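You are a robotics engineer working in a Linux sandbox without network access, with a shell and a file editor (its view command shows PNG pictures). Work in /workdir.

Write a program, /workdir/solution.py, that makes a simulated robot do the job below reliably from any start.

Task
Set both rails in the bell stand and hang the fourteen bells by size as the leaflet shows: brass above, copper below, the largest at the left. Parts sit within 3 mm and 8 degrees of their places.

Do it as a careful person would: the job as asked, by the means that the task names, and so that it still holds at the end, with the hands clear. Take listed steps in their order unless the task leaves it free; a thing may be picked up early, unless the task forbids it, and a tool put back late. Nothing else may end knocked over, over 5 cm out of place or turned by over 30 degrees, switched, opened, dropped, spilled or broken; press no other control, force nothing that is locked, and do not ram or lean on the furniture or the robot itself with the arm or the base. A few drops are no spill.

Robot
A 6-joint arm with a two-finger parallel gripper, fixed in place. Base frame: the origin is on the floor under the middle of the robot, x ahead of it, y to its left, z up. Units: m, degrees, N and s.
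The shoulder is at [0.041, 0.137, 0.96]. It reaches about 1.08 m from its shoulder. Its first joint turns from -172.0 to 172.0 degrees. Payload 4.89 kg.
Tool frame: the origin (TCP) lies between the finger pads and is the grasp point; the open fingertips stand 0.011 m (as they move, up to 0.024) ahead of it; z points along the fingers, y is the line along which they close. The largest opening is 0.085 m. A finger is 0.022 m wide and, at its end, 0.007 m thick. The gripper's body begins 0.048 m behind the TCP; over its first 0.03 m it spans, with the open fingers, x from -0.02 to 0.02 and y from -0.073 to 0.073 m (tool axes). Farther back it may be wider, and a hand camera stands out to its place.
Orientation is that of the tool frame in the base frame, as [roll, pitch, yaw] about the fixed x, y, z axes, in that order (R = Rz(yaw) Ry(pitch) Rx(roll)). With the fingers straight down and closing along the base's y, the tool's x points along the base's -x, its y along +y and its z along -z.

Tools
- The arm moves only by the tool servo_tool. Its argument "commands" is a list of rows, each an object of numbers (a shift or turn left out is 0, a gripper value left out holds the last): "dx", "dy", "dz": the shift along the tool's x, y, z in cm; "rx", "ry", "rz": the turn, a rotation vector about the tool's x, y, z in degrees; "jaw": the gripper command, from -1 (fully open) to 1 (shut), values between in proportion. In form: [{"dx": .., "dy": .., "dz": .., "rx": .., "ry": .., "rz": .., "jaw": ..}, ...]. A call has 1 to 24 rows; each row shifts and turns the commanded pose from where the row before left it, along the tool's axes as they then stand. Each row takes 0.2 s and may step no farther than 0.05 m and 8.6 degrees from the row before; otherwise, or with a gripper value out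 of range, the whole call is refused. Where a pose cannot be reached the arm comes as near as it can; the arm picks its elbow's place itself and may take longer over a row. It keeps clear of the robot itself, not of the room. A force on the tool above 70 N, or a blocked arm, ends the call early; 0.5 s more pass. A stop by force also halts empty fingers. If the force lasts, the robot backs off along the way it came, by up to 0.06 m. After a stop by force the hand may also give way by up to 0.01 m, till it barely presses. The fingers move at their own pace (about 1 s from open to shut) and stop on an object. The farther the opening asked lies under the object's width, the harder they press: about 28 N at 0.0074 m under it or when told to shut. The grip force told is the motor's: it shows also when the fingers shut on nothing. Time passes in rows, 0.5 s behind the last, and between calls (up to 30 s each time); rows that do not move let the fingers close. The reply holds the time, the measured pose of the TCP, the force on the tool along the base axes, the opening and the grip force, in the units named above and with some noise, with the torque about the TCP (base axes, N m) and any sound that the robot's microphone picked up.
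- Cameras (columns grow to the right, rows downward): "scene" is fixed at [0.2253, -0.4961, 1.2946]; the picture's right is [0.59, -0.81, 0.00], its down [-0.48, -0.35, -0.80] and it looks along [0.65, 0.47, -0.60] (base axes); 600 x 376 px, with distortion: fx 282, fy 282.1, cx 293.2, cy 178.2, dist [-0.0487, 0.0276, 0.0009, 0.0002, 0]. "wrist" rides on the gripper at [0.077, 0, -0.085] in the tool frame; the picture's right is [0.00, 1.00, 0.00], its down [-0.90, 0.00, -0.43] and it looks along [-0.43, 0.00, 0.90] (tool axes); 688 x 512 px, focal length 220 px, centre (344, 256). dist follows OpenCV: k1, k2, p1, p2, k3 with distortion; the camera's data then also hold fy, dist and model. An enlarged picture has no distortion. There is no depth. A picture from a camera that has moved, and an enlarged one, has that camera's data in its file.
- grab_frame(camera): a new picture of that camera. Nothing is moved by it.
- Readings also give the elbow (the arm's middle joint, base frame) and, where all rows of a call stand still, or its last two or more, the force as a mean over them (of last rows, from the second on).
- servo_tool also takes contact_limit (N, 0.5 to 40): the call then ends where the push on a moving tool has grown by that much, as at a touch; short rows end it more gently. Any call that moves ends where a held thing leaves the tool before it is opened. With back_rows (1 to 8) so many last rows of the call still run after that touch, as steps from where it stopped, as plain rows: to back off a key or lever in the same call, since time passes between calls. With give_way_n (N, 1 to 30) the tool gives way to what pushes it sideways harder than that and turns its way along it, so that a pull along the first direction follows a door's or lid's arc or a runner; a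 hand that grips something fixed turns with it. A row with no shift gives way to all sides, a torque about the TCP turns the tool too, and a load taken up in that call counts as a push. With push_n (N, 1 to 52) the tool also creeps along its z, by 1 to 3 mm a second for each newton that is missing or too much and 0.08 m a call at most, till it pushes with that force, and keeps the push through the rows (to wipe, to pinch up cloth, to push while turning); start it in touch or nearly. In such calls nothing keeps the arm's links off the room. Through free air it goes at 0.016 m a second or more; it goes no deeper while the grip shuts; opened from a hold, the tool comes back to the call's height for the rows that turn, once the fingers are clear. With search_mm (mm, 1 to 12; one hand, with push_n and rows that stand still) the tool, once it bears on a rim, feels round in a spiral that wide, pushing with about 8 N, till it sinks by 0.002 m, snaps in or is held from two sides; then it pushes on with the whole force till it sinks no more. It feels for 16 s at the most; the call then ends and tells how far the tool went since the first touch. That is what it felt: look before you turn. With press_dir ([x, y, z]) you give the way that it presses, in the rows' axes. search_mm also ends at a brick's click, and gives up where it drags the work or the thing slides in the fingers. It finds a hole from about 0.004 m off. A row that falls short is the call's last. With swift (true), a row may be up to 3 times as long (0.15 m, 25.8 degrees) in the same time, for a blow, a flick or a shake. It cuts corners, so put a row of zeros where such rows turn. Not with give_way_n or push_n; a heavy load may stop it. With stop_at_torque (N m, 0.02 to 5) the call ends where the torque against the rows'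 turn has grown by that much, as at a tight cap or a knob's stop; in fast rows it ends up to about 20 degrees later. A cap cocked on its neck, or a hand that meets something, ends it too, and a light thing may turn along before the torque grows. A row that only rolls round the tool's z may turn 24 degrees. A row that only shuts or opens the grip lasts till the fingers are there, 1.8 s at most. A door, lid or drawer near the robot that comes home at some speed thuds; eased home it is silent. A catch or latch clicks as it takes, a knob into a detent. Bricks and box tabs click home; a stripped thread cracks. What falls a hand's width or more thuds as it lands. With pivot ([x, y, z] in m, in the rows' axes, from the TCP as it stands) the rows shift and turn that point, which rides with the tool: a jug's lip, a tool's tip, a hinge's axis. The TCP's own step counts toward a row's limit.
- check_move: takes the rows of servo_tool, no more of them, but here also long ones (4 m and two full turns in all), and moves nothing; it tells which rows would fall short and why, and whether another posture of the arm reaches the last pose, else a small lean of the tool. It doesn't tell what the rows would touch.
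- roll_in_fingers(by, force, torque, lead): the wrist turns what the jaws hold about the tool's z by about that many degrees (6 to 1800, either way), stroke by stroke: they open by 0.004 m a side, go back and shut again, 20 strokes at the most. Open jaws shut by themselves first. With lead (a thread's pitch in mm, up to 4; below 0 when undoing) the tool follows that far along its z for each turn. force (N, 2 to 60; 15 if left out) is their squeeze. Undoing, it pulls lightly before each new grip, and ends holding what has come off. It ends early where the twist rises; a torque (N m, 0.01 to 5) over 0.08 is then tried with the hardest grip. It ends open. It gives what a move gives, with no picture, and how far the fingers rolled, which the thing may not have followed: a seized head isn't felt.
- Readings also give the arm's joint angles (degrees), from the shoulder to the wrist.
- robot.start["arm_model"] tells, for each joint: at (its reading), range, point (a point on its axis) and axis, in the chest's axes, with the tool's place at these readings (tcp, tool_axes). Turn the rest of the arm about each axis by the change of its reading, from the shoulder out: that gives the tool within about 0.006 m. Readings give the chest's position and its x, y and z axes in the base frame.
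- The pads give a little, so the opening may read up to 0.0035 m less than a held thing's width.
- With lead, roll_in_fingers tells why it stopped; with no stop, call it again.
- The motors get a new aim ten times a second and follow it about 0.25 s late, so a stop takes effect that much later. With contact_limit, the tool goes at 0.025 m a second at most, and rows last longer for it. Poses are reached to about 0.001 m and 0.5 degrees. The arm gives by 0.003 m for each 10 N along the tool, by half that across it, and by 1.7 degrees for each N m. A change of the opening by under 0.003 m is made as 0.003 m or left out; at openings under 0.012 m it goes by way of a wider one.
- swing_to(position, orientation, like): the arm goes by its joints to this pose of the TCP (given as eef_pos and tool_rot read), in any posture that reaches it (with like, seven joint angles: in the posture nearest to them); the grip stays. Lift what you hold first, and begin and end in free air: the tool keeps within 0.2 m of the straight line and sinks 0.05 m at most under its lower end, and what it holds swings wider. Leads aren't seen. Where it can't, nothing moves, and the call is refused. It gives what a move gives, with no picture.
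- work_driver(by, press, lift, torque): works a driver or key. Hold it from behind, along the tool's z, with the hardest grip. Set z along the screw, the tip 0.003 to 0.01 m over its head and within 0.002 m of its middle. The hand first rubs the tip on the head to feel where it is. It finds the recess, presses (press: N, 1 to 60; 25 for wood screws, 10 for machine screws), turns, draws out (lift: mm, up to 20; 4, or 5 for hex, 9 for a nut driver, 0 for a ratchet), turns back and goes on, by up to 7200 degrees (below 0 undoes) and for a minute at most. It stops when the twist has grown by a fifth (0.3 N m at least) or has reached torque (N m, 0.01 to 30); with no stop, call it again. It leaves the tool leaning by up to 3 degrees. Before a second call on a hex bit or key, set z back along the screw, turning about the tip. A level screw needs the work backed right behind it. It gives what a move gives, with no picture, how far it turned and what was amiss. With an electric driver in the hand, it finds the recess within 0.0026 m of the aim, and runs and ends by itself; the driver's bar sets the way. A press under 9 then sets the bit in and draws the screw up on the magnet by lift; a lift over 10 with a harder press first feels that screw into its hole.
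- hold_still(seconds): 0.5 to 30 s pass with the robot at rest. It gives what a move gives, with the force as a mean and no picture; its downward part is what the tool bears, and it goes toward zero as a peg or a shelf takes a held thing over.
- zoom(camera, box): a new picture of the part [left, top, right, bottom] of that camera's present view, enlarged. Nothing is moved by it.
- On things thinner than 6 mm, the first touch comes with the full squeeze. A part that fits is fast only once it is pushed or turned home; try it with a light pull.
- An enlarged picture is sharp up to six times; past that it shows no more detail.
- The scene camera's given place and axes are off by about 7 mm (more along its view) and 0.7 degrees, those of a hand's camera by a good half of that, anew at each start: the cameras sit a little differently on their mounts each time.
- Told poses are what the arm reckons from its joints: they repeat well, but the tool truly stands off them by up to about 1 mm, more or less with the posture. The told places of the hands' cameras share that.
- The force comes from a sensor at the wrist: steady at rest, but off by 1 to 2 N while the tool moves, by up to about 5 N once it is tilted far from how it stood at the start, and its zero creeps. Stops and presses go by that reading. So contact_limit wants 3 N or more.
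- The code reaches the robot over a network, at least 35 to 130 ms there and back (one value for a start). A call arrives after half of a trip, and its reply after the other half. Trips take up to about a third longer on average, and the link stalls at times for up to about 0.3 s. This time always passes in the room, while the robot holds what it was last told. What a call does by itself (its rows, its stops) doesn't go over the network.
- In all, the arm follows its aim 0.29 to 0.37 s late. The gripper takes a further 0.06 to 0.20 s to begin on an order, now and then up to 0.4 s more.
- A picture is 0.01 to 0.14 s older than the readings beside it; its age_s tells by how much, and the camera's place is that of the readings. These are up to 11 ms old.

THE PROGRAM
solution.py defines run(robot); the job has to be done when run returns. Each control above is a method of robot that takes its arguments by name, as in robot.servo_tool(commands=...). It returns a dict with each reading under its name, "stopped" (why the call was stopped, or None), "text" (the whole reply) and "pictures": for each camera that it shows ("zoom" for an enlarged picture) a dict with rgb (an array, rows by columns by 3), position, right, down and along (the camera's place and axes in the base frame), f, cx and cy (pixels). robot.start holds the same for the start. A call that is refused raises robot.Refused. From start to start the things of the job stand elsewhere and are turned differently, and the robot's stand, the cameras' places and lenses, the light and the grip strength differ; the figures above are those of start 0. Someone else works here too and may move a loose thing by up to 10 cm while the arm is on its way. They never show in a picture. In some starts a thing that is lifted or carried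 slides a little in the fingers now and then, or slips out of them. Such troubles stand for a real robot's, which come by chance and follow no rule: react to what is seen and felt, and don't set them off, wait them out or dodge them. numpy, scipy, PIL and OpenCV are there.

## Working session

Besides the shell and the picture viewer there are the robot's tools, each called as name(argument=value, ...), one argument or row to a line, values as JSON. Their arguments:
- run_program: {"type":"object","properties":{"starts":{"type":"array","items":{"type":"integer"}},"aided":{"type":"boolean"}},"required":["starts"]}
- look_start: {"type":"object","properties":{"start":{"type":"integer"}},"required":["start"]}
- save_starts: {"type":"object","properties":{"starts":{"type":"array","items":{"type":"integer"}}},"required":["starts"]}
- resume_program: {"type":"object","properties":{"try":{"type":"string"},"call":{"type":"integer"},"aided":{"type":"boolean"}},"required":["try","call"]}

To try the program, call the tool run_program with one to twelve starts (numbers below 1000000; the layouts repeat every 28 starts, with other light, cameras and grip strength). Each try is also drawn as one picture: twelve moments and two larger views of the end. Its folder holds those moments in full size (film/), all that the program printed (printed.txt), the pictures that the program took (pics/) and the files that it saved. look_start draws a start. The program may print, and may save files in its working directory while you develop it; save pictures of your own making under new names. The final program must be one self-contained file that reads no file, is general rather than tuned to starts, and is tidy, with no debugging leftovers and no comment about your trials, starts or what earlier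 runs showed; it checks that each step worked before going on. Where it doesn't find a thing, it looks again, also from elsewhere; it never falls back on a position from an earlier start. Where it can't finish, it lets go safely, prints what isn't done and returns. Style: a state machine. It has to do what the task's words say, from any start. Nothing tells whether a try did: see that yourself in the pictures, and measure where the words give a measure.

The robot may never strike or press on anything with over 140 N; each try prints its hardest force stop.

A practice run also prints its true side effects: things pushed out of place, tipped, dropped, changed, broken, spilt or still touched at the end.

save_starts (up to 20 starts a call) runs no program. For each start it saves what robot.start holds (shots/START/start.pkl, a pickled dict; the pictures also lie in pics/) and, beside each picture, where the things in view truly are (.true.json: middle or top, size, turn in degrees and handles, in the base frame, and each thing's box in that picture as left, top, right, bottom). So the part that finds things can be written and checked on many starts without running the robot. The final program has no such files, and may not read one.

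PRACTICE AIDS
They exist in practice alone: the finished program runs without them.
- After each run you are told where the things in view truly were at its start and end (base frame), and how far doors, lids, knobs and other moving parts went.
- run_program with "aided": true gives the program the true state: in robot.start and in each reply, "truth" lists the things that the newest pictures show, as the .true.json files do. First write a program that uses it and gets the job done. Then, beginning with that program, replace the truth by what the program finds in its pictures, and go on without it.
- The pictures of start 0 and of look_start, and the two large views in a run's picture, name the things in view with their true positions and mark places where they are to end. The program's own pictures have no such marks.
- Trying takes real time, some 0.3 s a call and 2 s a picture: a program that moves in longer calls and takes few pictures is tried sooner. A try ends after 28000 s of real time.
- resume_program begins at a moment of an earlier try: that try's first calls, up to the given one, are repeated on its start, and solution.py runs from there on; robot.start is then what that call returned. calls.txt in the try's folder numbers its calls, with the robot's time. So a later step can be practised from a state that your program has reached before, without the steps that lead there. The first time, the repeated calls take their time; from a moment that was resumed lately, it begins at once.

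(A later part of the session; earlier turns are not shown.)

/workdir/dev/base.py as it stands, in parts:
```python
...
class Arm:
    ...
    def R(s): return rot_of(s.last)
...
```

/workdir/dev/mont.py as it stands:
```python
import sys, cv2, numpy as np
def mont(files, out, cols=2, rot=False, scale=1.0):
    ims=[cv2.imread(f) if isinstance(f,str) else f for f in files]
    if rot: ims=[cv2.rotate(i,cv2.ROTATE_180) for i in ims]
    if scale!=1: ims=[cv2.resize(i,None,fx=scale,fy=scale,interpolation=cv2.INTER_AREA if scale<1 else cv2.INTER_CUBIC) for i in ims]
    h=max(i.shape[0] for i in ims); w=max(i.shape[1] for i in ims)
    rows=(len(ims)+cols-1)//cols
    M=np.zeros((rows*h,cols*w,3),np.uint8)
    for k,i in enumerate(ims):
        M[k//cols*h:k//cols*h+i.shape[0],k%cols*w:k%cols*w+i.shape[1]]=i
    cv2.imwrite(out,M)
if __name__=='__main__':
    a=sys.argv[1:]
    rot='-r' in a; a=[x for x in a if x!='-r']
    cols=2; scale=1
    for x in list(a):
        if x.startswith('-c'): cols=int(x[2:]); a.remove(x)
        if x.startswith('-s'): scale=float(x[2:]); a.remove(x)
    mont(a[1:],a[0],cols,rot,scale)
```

run_program(
  starts=[0],
  aided=true,
)

```text
start 0: the program ran to its end; ended at 86 s after 102 calls; force stops 0; side effects: none; picture: runs/005_start0/film.png
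truly, at the start (base frame, m): bell stand middle [0.735, 0.04, 0.845], turned -90.0 degrees; hook rail middle [0.505, 0.039, 0.769], turned -88.0 degrees; hook rail middle [0.565, 0.041, 0.769], turned -88.0 degrees; brass cone bell middle [0.6, 0.459, 0.779], turned 66.0 degrees; brass cone bell middle [0.551, 0.336, 0.778], turned 46.0 degrees; brass cone bell middle [0.744, 0.46, 0.776], turned -99.0 degrees; brass cone bell middle [0.637, 0.33, 0.774], turned -163.0 degrees; brass cone bell middle [0.681, 0.395, 0.772], turned -96.0 degrees; brass cone bell middle [0.73, 0.335, 0.77], turned -96.0 degrees; brass cone bell middle [0.534, 0.434, 0.768], turned 93.0 degrees; copper cow bell middle [0.735, -0.367, 0.779], turned -90.0 degrees; copper cow bell middle [0.559, -0.265, 0.777], turned -98.0 degrees; copper cow bell middle [0.639, -0.283, 0.775], turned -87.0 degrees; copper cow bell middle [0.693, -0.306, 0.773], turned -62.0 degrees; copper cow bell middle [0.746, -0.275, 0.771], turned -76.0 degrees; copper cow bell middle [0.54, -0.357, 0.769], turned -90.0 degrees
truly, at the end (base frame, m): bell stand middle [0.735, 0.04, 0.845], turned -90.0 degrees; hook rail middle [0.505, 0.039, 0.769], turned -88.0 degrees; hook rail middle [0.565, 0.041, 0.769], turned -88.0 degrees; brass cone bell middle [0.6, 0.459, 0.779], turned 66.0 degrees; brass cone bell middle [0.551, 0.336, 0.778], turned 46.0 degrees; brass cone bell middle [0.744, 0.46, 0.776], turned -99.0 degrees; brass cone bell middle [0.637, 0.33, 0.774], turned -163.0 degrees; brass cone bell middle [0.681, 0.395, 0.772], turned -96.0 degrees; brass cone bell middle [0.73, 0.335, 0.77], turned -96.0 degrees; brass cone bell middle [0.534, 0.434, 0.768], turned 93.0 degrees; copper cow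 bell middle [0.735, -0.367, 0.779], turned -90.0 degrees; copper cow bell middle [0.559, -0.265, 0.777], turned -98.0 degrees; copper cow bell middle [0.639, -0.283, 0.775], turned -87.0 degrees; copper cow bell middle [0.693, -0.306, 0.773], turned -62.0 degrees; copper cow bell middle [0.746, -0.275, 0.771], turned -76.0 degrees; copper cow bell middle [0.54, -0.357, 0.769], turned -90.0 degrees
51.3 (512, 688, 3) ['stopped', 'text', '3.04 times; it has an f, cx and cy of its own', 'truth', 'pictures']
cop [ 0.659 -0.31   0.885]
cop_z [235, 115, 450, 275] 3.20 times; it has an f, cx and cy of its own 702.8 348.8 451.2 (512, 688, 3) ['stopped', 'text', '3.20 times; it has an f, cx and cy of its own', 'truth', 'pictures']
cop [ 0.676 -0.348  0.958]
cop_z [255, 131, 430, 261] 3.93 times; it has an f, cx and cy of its own 863.4 349.9 491.9 (512, 688, 3) ['stopped', 'text', '3.93 times; it has an f, cx and cy of its own', 'truth', 'pictures']
brass [0.702 0.39  0.885]
brass_z [231, 74, 457, 242] 3.04 times; it has an f, cx and cy of its own 668.6 344.0 554.3 (512, 688, 3) ['stopped', 'text', '3.04 times; it has an f, cx and cy of its own', 'truth', 'pictures']
brass [0.599 0.39  0.885]
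brass_z [236, 117, 450, 275] 3.22 times; it has an f, cx and cy of its own 706.1 347.2 448.9 (512, 688, 3) ['stopped', 'text', '3.22 times; it has an f, cx and cy of its own', 'truth', 'pictures']
brass [0.616 0.428 0.958]
brass_z [256, 131, 430, 261] 3.94 times; it has an f, cx and cy of its own 865.0 347.9 492.3 (512, 688, 3) ['stopped', 'text', '3.94 times; it has an f, cx and cy of its own', 'truth', 'pictures']
-1 0.0853 0.1 78.0
jaw_z [223, 231, 464, 411] 2.84 times; it has an f, cx and cy of its own 624.7 345.4 71.1 (512, 688, 3) ['stopped', 'text', '2.84 times; it has an f, cx and cy of its own', 'truth', 'pictures']
-0.5 0.0645 0.1 79.6
jaw_z [223, 231, 464, 411] 2.84 times; it has an f, cx and cy of its own 624.7 345.4 71.1 (512, 688, 3) ['stopped', 'text', '2.84 times; it has an f, cx and cy of its own', 'truth', 'pictures']
0 0.0424 0.1 81.2
jaw_z [223, 231, 464, 411] 2.84 times; it has an f, cx and cy of its own 624.7 345.4 71.1 (512, 688, 3) ['stopped', 'text', '2.84 times; it has an f, cx and cy of its own', 'truth', 'pictures']
0.3 0.0305 0.0 82.6
jaw_z [223, 231, 464, 411] 2.84 times; it has an f, cx and cy of its own 624.7 345.4 71.1 (512, 688, 3) ['stopped', 'text', '2.84 times; it has an f, cx and cy of its own', 'truth', 'pictures']
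0.55 0.0192 0.2 84.0
jaw_z [223, 231, 464, 411] 2.84 times; it has an f, cx and cy of its own 624.7 345.4 71.1 (512, 688, 3) ['stopped', 'text', '2.84 times; it has an f, cx and cy of its own', 'truth', 'pictures']
1 0.0 20.4 85.6
jaw_z [223, 231, 464, 411] 2.84 times; it has an f, cx and cy of its own 624.7 345.4 71.1 (512, 688, 3) ['stopped', 'text', '2.84 times; it has an f, cx and cy of its own', 'truth', 'pictures']
```

```bash
cd /workdir; ls runs/005_start0 | tr '\n' ' '; grep -i -E "stop|refus" runs/005_start0/printed.txt | grep -v "'stopped'" | head; cat > dev/vw.py <<'E'
import sys,pickle,glob,cv2,numpy as np
sys.path.insert(0,'/workdir/dev')
from mont import mont
def load(run,k):
    return pickle.load(open(glob.glob(f'/workdir/runs/{run}*/**/v{k:02d}_*.pkl',recursive=True)[0],'rb'))
def bgr(d): return np.ascontiguousarray(d['pic']['rgb'][:,:,::-1])
if __name__=='__main__':
    run=sys.argv[1]; ims=[]
    for k in sys.argv[4:]:
        i=cv2.rotate(bgr(load(run,int(k))),cv2.ROTATE_180); cv2.putText(i,k,(5,25),0,0.8,(0,0,255),2); ims.append(i)
    mont(ims,'/tmp/m.png',int(sys.argv[2]),False,float(sys.argv[3]))
E
python3 dev/vw.py 005 2 1 1 2 3 5
```

```text
calls.txt film film.png pics printed.txt solution.py v00_leaf.pkl v01_leaf_z.pkl v02_leaf1.pkl v03_leaf2.pkl v04_leaf3.pkl v05_leaf4.pkl v06_hi.pkl v07_hi_z.pkl v08_lo.pkl v09_hi.pkl v10_hi_z.pkl v11_lo.pkl v12_hi.pkl v13_hi_z.pkl v14_lo.pkl v15_hi.pkl v16_hi_z.pkl v17_lo.pkl v18_hi.pkl v19_hi_z.pkl v20_lo.pkl v21_hi.pkl v22_hi_z.pkl v23_lo.pkl v24_top.pkl v25_rail.pkl v26_rail_z.pkl v27_rail.pkl v28_rail_z.pkl v29_rail_h.pkl v30_rail_h.pkl v31_rail.pkl v32_rail_z.pkl v33_rail.pkl v34_rail_z.pkl v35_rail_h.pkl v36_rail_h.pkl v37_grip.pkl v38_grip.pkl v39_cop.pkl v40_cop_z.pkl v41_cop.pkl v42_cop_z.pkl v43_cop.pkl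 v44_cop_z.pkl v45_brass.pkl v46_brass_z.pkl v47_brass.pkl v48_brass_z.pkl v49_brass.pkl v50_brass_z.pkl v51_jaw.pkl v52_jaw_z.pkl v53_jaw.pkl v54_jaw_z.pkl v55_jaw.pkl v56_jaw_z.pkl v57_jaw.pkl v58_jaw_z.pkl v59_jaw.pkl v60_jaw_z.pkl v61_jaw.pkl v62_jaw_z.pkl 
```

View /tmp/m.png

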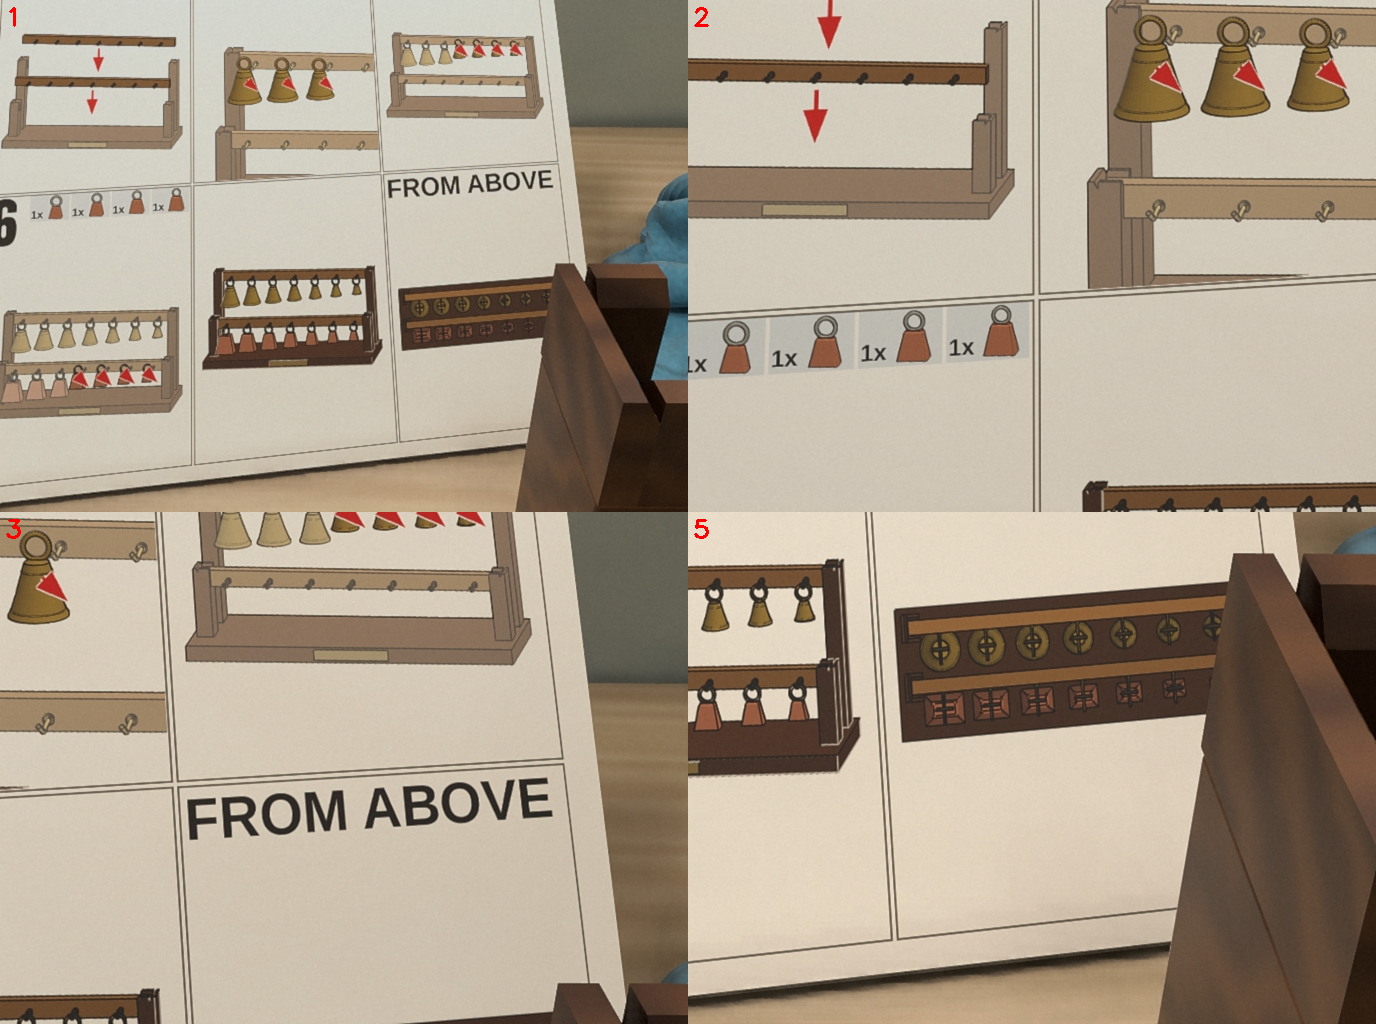

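```bash
cd /workdir && python3 dev/vw.py 005 2 1 7 10 11 29 && cp /tmp/m.png /tmp/ma.png && python3 - <<'E'
import sys; sys.path.insert(0,'/workdir/dev')
from vw import *
mont([bgr(load('005',37)),bgr(load('005',38)),bgr(load('005',59)),bgr(load('005',58))],'/tmp/m.png',2)
E
```

```text
(no output)
```

View /tmp/ma.png

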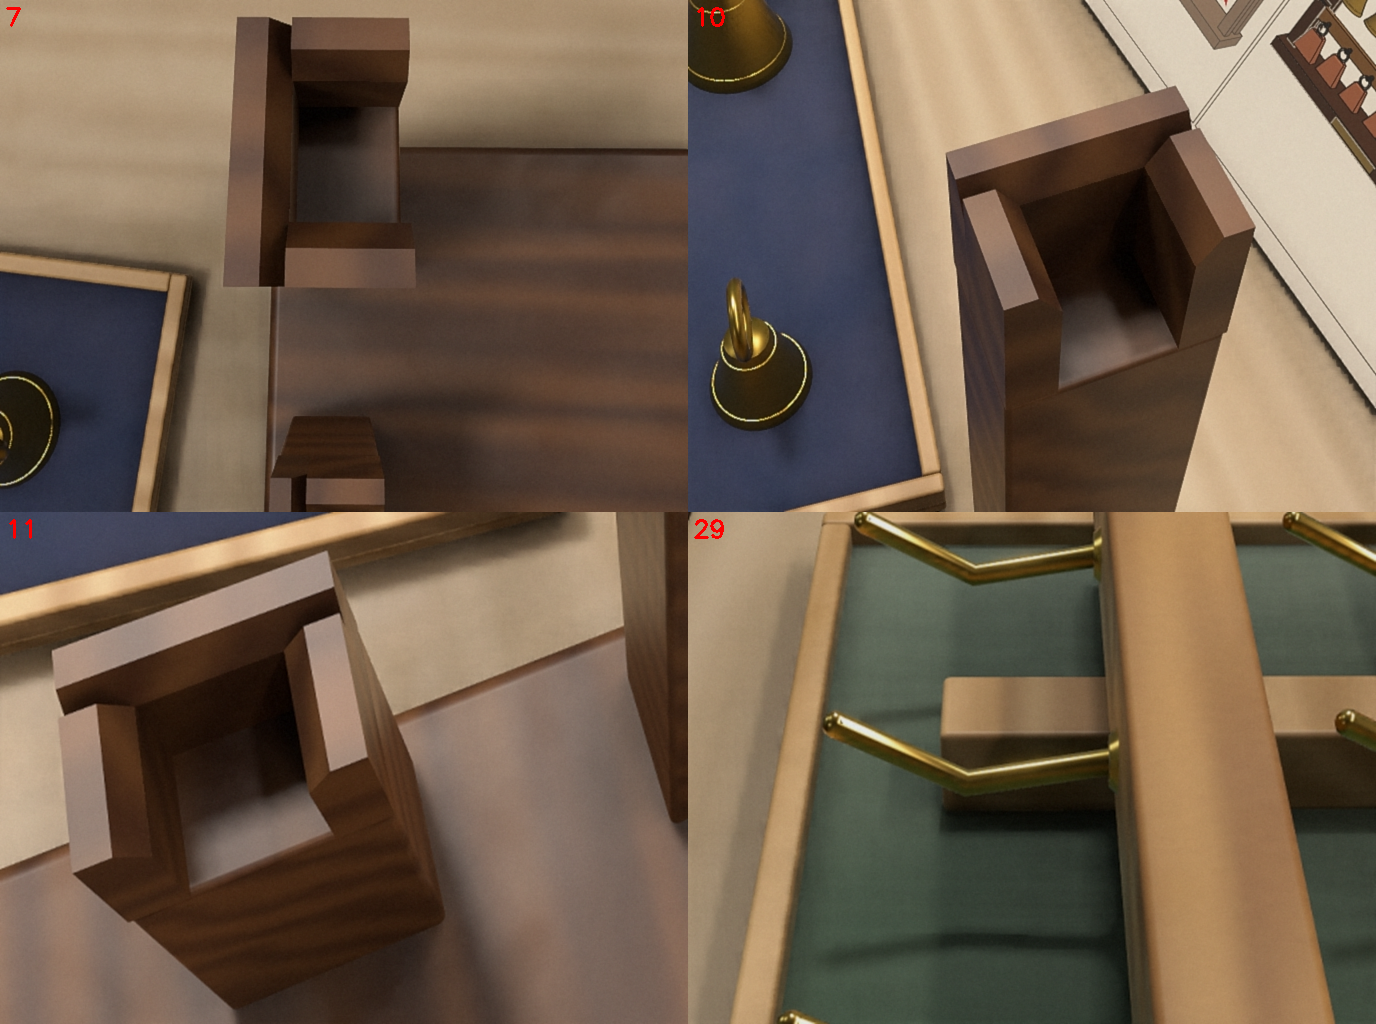

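View /tmp/m.png

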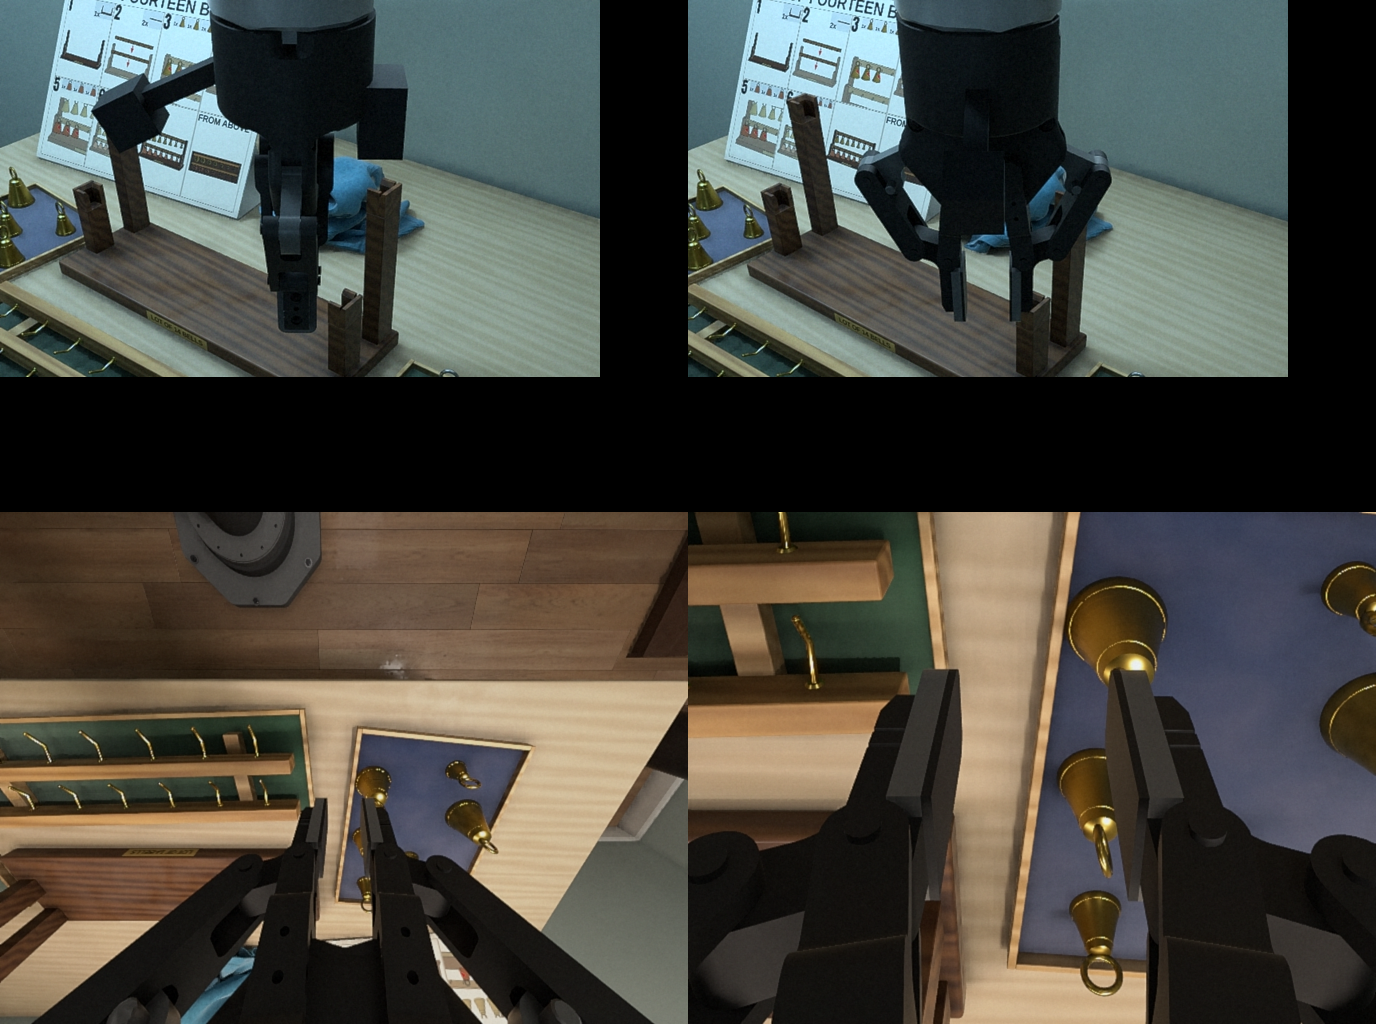

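```bash
cd /workdir && cat > dev/ba.py <<'E'
import sys; sys.path.insert(0,'/workdir/dev')
from vw import *
from scipy.spatial.transform import Rotation as Rot
from scipy.optimize import least_squares
import time
ks=[k for k in range(0,52) if k not in (37,38)]
D=[load('005',k) for k in ks]
sift=cv2.SIFT_create(contrastThreshold=0.02)
F=[]
for d in D:
    p=d['pic']; g=cv2.cvtColor(p['rgb'],cv2.COLOR_RGB2GRAY)
    kp,de=sift.detectAndCompute(g,None)
    uv=np.array([k.pt for k in kp])-0.25+0.5
    n=(uv-[p['cx'],p['cy']])/p['f']
    ok=(n[:,1]<0.15)
    F.append((n[ok],de[ok],np.array([k.size for k in kp])[ok]))
A=np.array([[d['pic'][k] for k in('right','down','along')] for d in D]); C=np.array([d['pic']['position'] for d in D]); f=np.array([d['pic']['f'] for d in D])
A=np.array([Rot.from_matrix(a).as_matrix() for a in A])
bf=cv2.BFMatcher(); M=[]
for i in range(len(D)):
    for j in range(i):
        if np.linalg.norm(C[i]-C[j])<0.02 or len(F[i][0])<3 or len(F[j][0])<3: continue
        for m,n in bf.knnMatch(F[i][1],F[j][1],k=2):
            if m.distance<0.7*n.distance: M.append((i,j,*F[i][0][m.queryIdx],*F[j][0][m.trainIdx],F[i][2][m.queryIdx],F[j][2][m.trainIdx]))
M=np.array(M); print(len(M))
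def res(x,M):
    I=M[:,0].astype(int);J=M[:,1].astype(int)
    dR=Rot.from_rotvec(x[3:6]).as_matrix()
    def ray(I,n):
        n=n*(1+x[6]+x[7]*(n**2).sum(1,keepdims=True))
        r=np.c_[n,np.ones(len(n))]@dR.T
        r=np.einsum('nij,ni->nj',A[I],r)
        return C[I]+np.einsum('nij,i->nj',A[I],x[:3]),r/np.linalg.norm(r,axis=1,keepdims=True)
    c1,r1=ray(I,M[:,2:4]);c2,r2=ray(J,M[:,4:6])
    n=np.cross(r1,r2); s=np.linalg.norm(n,axis=1); b=c2-c1
    t1=(np.cross(b,r2)*n).sum(1)/s**2;t2=(np.cross(b,r1)*n).sum(1)/s**2
    gap=(b*n).sum(1)/s
    sig=np.sqrt((t1/f[I]*(0.25+M[:,6]*0.05))**2+(t2/f[J]*(0.25+M[:,7]*0.05))**2+0.0002**2)
    return gap/sig,gap,t1,t2,c1+r1*t1[:,None]
x=np.zeros(8)
r,gap,t1,t2,P=res(x,M); M=M[(abs(gap)<0.015)&(t1>0.05)&(t2>0.05)&(t1<1.5)]; print(len(M))
for n in (6,7,8):
    s=least_squares(lambda y:res(np.r_[y,np.zeros(8-n)],M)[0],np.zeros(n),loss='soft_l1',x_scale=1e-3)
    s=least_squares(lambda y:res(np.r_[y,np.zeros(8-n)],M)[0],s.x,loss='cauchy',x_scale=1e-3)
    x=np.r_[s.x,np.zeros(8-n)];r,gap,t1,t2,P=res(x,M)
    print((x*1000).round(2),np.median(abs(r)),np.median(abs(gap)),(np.sqrt(np.diag(np.linalg.inv(s.jac.T@s.jac)))*1000).round(2))
    ok=abs(r)<2; z=P[ok,2]; print(np.histogram(z,np.arange(0.734,0.765,0.001))[0], np.median(z[abs(z)<0.05]))
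E
python3 dev/ba.py
```

```text
11254
2544
[-0.76 -1.8   0.91  6.54  3.27 -6.27  0.    0.  ] 0.5041485841949511 0.0004305956883750192 [0.08 0.14 0.08 0.48 0.29 0.15]
[ 0  2  0  2  2  3  3  1  3  3  3  4  4  6  8  5  8  4 14  9  7  6  2  6
  5 11  7  3  6  2  0] -0.012437010200667453
[-0.75 -1.81  0.99  6.51  3.24 -6.27  0.34  0.  ] 0.5039889404227914 0.0004291311207175664 [0.08 0.14 0.26 0.49 0.3  0.16 0.99]
[ 0  2  0  2  2  3  3  1  3  3  3  4  4  6  8  5  8  4 15  8  7  6  2  6
  5 11  7  3  6  2  0] -0.012712627237610574
[-0.77 -1.78  0.94  6.58  3.34 -6.29  0.36 -0.32] 0.5100184832036119 0.0004296296973119485 [0.09 0.15 0.27 0.5  0.33 0.16 1.   0.49]
[ 0  2  0  2  1  4  3  1  3  3  3  3  5  6  8  5  8  5 14  8  9  4  2  7
  4 11  6  4  6  2  0] -0.013209816413190634
```

```bash
cd /workdir && cat > dev/geo.py <<'E'
import sys; sys.path.insert(0,'/workdir/dev')
from vw import *
from scipy.spatial.transform import Rotation as Rot
HE=np.array([-0.76,-1.8,0.91,6.54,3.27,-6.27])*1e-3
def cam(d,he=HE):
    p=d['pic']; A=Rot.from_matrix(np.array([p[k] for k in('right','down','along')]).T).as_matrix()
    return p['position']+A@he[:3], A@Rot.from_rotvec(he[3:6]).as_matrix()
def ray(d,u,v,rot=True):
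    p=d['pic']; c,A=cam(d)
    if rot: u=688-u-0.5; v=512-v-0.5
    r=A@[(u-p['cx'])/p['f'],(v-p['cy'])/p['f'],1]; return c,r/np.linalg.norm(r)
def tri(*obs,run='005'):
    M=np.zeros((3,3));b=np.zeros(3);R=[ray(load(run,k),u,v) for k,u,v in obs]
    for c,r in R: Q=np.eye(3)-np.outer(r,r);M+=Q;b+=Q@c
    P=np.linalg.solve(M,b); return P,max(np.linalg.norm(np.cross(P-c,r)) for c,r in R)
def onz(k,u,v,z,run='005',ax=2):
    c,r=ray(load(run,k),u,v); return c+r*(z-c[ax])/r[ax]
E
python3 - <<'E'
import sys; sys.path.insert(0,'/workdir/dev')
from geo import *
O=np.array([0.735,0.04,0.74])
for n,a,b in [('wall far',(237,17),(487,86)),('wall near',(223,286),(258,153)),('cheek far o',(409,18),(567,227)),('cheek far i',(409,50),(536,237)),('cheek near o',(415,288),(318,309)),('cheek near i',(415,249),(351,299)),('cham far',(407,82),(507,267)),('cham near',(411,224),(373,310)),('floor far',(401,106),(491,349))]:
    P,e=tri((7,*a),(10,*b)); print(n,((P-O)*1000).round(1),round(e*1000,2))
E
python3 dev/vw.py 005 2 1 8 26 42 48
```

```text
wall far [ 65.8 212.4 211.5] 0.06
wall near [ 35.2 212.5 211.5] 0.04
cheek far o [ 65.8 190.7 211.5] 0.06
cheek far i [ 61.8 190.8 211.4] 0.09
cheek near o [ 35.2 190.8 211.6] 0.18
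cheek near i [ 39.1 190.7 211.5] 0.07
cham far [ 58.8 190.8 206.4] 0.07
cham near [ 41.9 190.8 207. ] 0.04
floor far [ 58.8 190.5 186.1] 0.01
```

View /tmp/m.png

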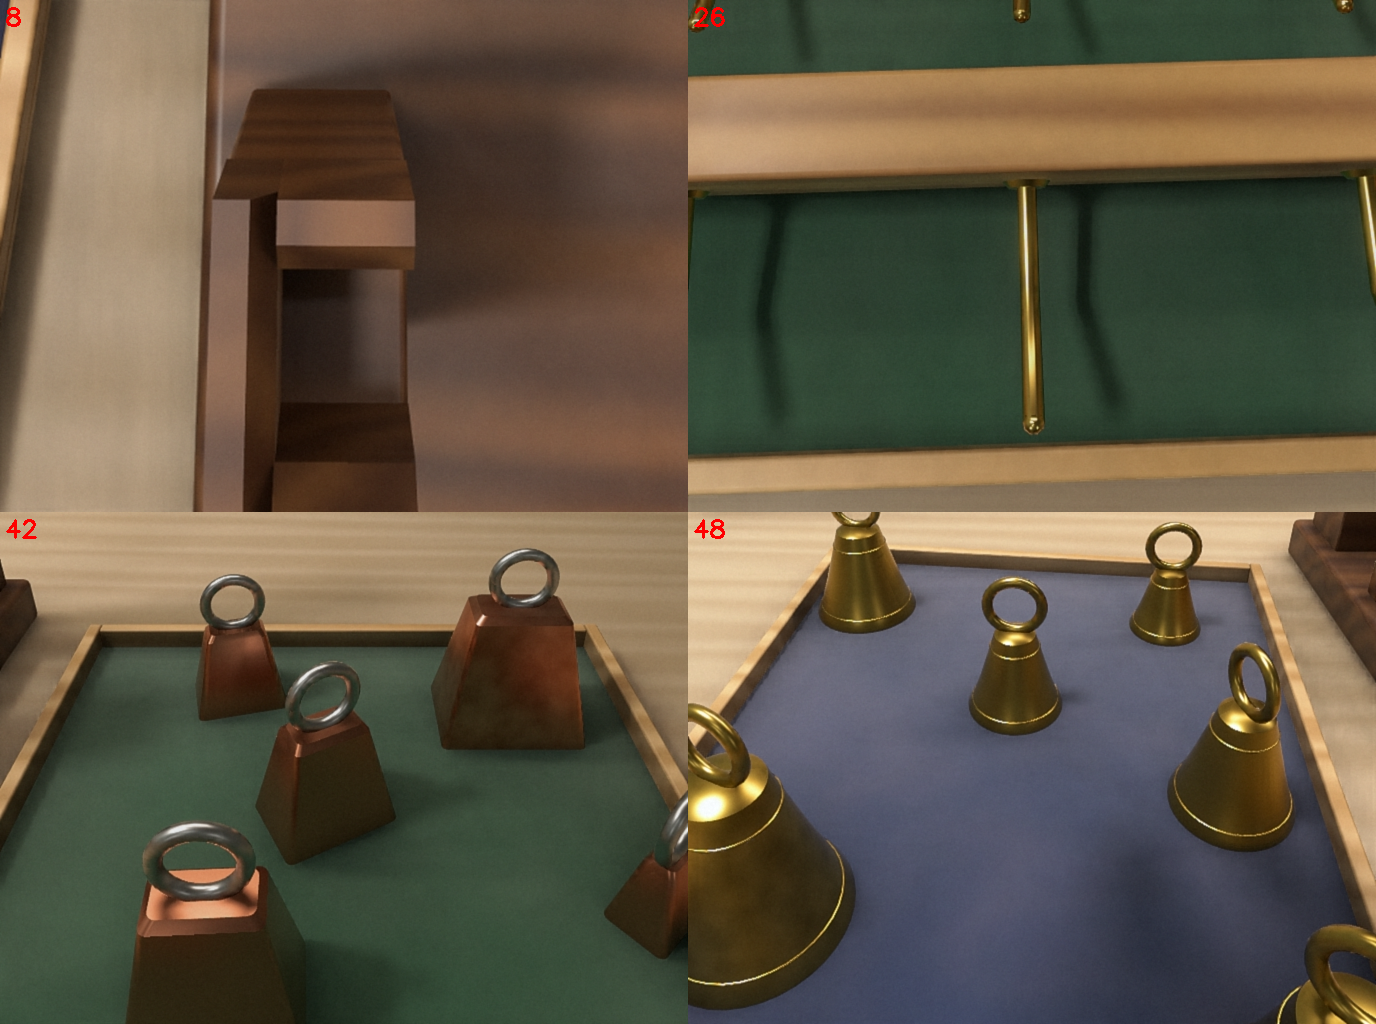

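```bash
cd /workdir && python3 - <<'E'
import sys; sys.path.insert(0,'/workdir/dev')
from geo import *
np.set_printoptions(suppress=True)
O=np.array([0.735,0.04,0.74])
for n,a,b in [('wall far',(214,199),(329,40)),('cheek far o',(414,201),(371,244)),('cheek far i',(415,247),(331,259)),('cheek far o2',(277,200),(339,102)),('cham far',(413,269),(311,279)),('wall far i',(251,199),(335,76))]:
    P,e=tri((8,*a),(11,*b)); print(n,((P-O)*1000).round(1),round(e*1000,2))
z=P[2]
for n,a in [('wall near',(53,137)),('cheek near o',(73,362)),('cheek near i',(113,348))]: print(n,((onz(11,*a,z)-O)*1000).round(1))
y=0.04+0.1907
for n,a in [('floor near',(190,379)),('floor far',(333,320)),('foot near',(234,497)),('foot far',(444,405))]: print(n,((onz(11,*a,y,ax=1)-O)*1000).round(1))
print('board', ((onz(7,550,149,0.756)-O)*1000).round(1), ((onz(8,201,250,0.756)-O)*1000).round(1))
print('rail')
for a in [(340,66),(340,176),(346,434),(328,300),(352,300)]: print((onz(26,*a,0.78)*1000).round(1))
print('hook')
for a in [(831-688,722-512),(965-688,782-512),(1112-688,765-512)]: print((onz(29,*a,0.039+0.104,ax=1)*1000).round(1))
for a in [(862-688,521-512),(973-688,575-512),(1096-688,555-512)]: print((onz(29,*a,0.039+0.156,ax=1)*1000).round(1))
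print('brass32 ring')
for a in [(981-688,604-512),(1048-688,604-512),(1014-688,576-512),(993-688,604-512),(1036-688,604-512),(997-688,645-512),(1037-688,645-512)]: print((onz(48,*a,0.681,ax=0)*1000).round(1))
print('fingers')
d=load('005',58); R=Rot.from_euler('xyz',d['last']['tool_rot'],degrees=True).as_matrix(); w=d['last']['gripper_width']
for a,sg in [((959-688,670-512),-1),((1109-688,671-512),1),((925-688,796-512),-1),((1148-688,797-512),1),((940-688,898-512),-1),((1129-688,899-512),1),((1182-688,797-512),1),((961-688,750-512),-1)]:
    c,r=ray(d,a[0]+.5,a[1]+.5,False); c=R.T@(c-d['last']['eef_pos']); r=R.T@r
    print(((c+r*(sg*w/2-c[1])/r[1])*1000).round(1), ((c+r*(0.011-c[0])/r[0])*1000).round(1))
print('hand side')
d=load('005',37); R=Rot.from_euler('xyz',d['last']['tool_rot'],degrees=True).as_matrix(); p=d['pic']
for n,a,y in [('tip',(279,331),.02),('tip',(317,331),.02),('cam',(92,106),.014),('cam',(123,151),0),('cam',(168,124),0),('cam',(134,73),0),('box',(407,87),.02),('box',(402,159),.02),('box',(363,159),.02),('box',(405,65),-.02),('body',(216,85),0),('body',(373,85),0),('kn',(256,160),.02),('kn',(333,160),.02)]:
    c=p['position']; r=p['right']*(a[0]-p['cx'])/p['f']+p['down']*(a[1]-p['cy'])/p['f']+p['along']
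    c=R.T@(c-d['last']['eef_pos']); r=R.T@r; y*=np.sign(c[1])
    print(n,((c+r*(y-c[1])/r[1])*1000).round(1))
E
```

```text
wall far [  1.1 212.3 112. ] 0.01
cheek far o [  1.1 190.7 111.8] 0.12
cheek far i [ -3.1 190.7 112. ] 0.01
cheek far o2 [  0.9 205.5 111.7] 0.08
cham far [ -5.9 190.8 107.5] 0.0
wall far i [  1.  208.3 111.8] 0.06
wall near [-29.8 212.8 111.8]
cheek near o [-29.9 190.7 111.8]
cheek near i [-25.9 190.5 111.8]
floor near [-22.5 190.7  88.8]
floor far [ -6.1 190.7  89.2]
foot near [-29.2 190.7  23.5]
foot far [  0.7 190.7  25.3]
board [ 71.8 134.2  16. ] [-20.9 219.8  16. ]
rail
[530.5  39.2 780. ]
[513.9  39.2 780. ]
[481.3  38.4 780. ]
[497.3  40.9 780. ]
[497.3  37.5 780. ]
hook
[478.9 143.  776. ]
[493.7 143.  768.4]
[510.4 143.  770.8]
[477.6 195.  776.5]
[492.2 195.  769. ]
[508.8 195.  772.1]
brass32 ring
[681.  405.1 787.6]
[681.  383.5 787.7]
[681.  394.4 798. ]
[681.  401.3 787.6]
[681.  387.4 787.6]
[681.  400.3 771.5]
[681.  387.  771.5]
fingers
[  8.4 -15.2  22.6] [ 11.  -14.7  18.6]
[ 6.7 15.2 25. ] [11.  14.3 18.5]
[ 14.8 -15.2 -18.6] [ 11.  -16.1 -14.6]
[ 14.8  15.2 -18.6] [ 11.   16.2 -14.6]
[-10.9 -15.2 -14.2] [ 11.  -11.7 -31.4]
[-11.8  15.2 -13.6] [ 11.   11.1 -31.4]
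[ 28.8  15.2 -33.1] [ 11.   21.2 -14.6]
[ -9.1 -15.2  19.3] [ 11.  -11.9  -4.6]
hand side
tip [ 14.2 -20.   21.2]
tip [ -8. -20.  21.]
cam [  99.8  -14.  -112.5]
cam [ 93.    0.  -82.6]
cam [ 67.7   0.  -97.6]
cam [  80.9    0.  -123.7]
box [ -50.   -20.  -125.3]
box [-50.2 -20.  -88.9]
box [-31.  -20.  -88.8]
box [ -52.6   20.  -121.9]
body [  41.6    0.  -118.1]
body [ -35.5    0.  -118.7]
kn [ 21.9 -20.  -87.8]
kn [-16.2 -20.  -88.1]
```

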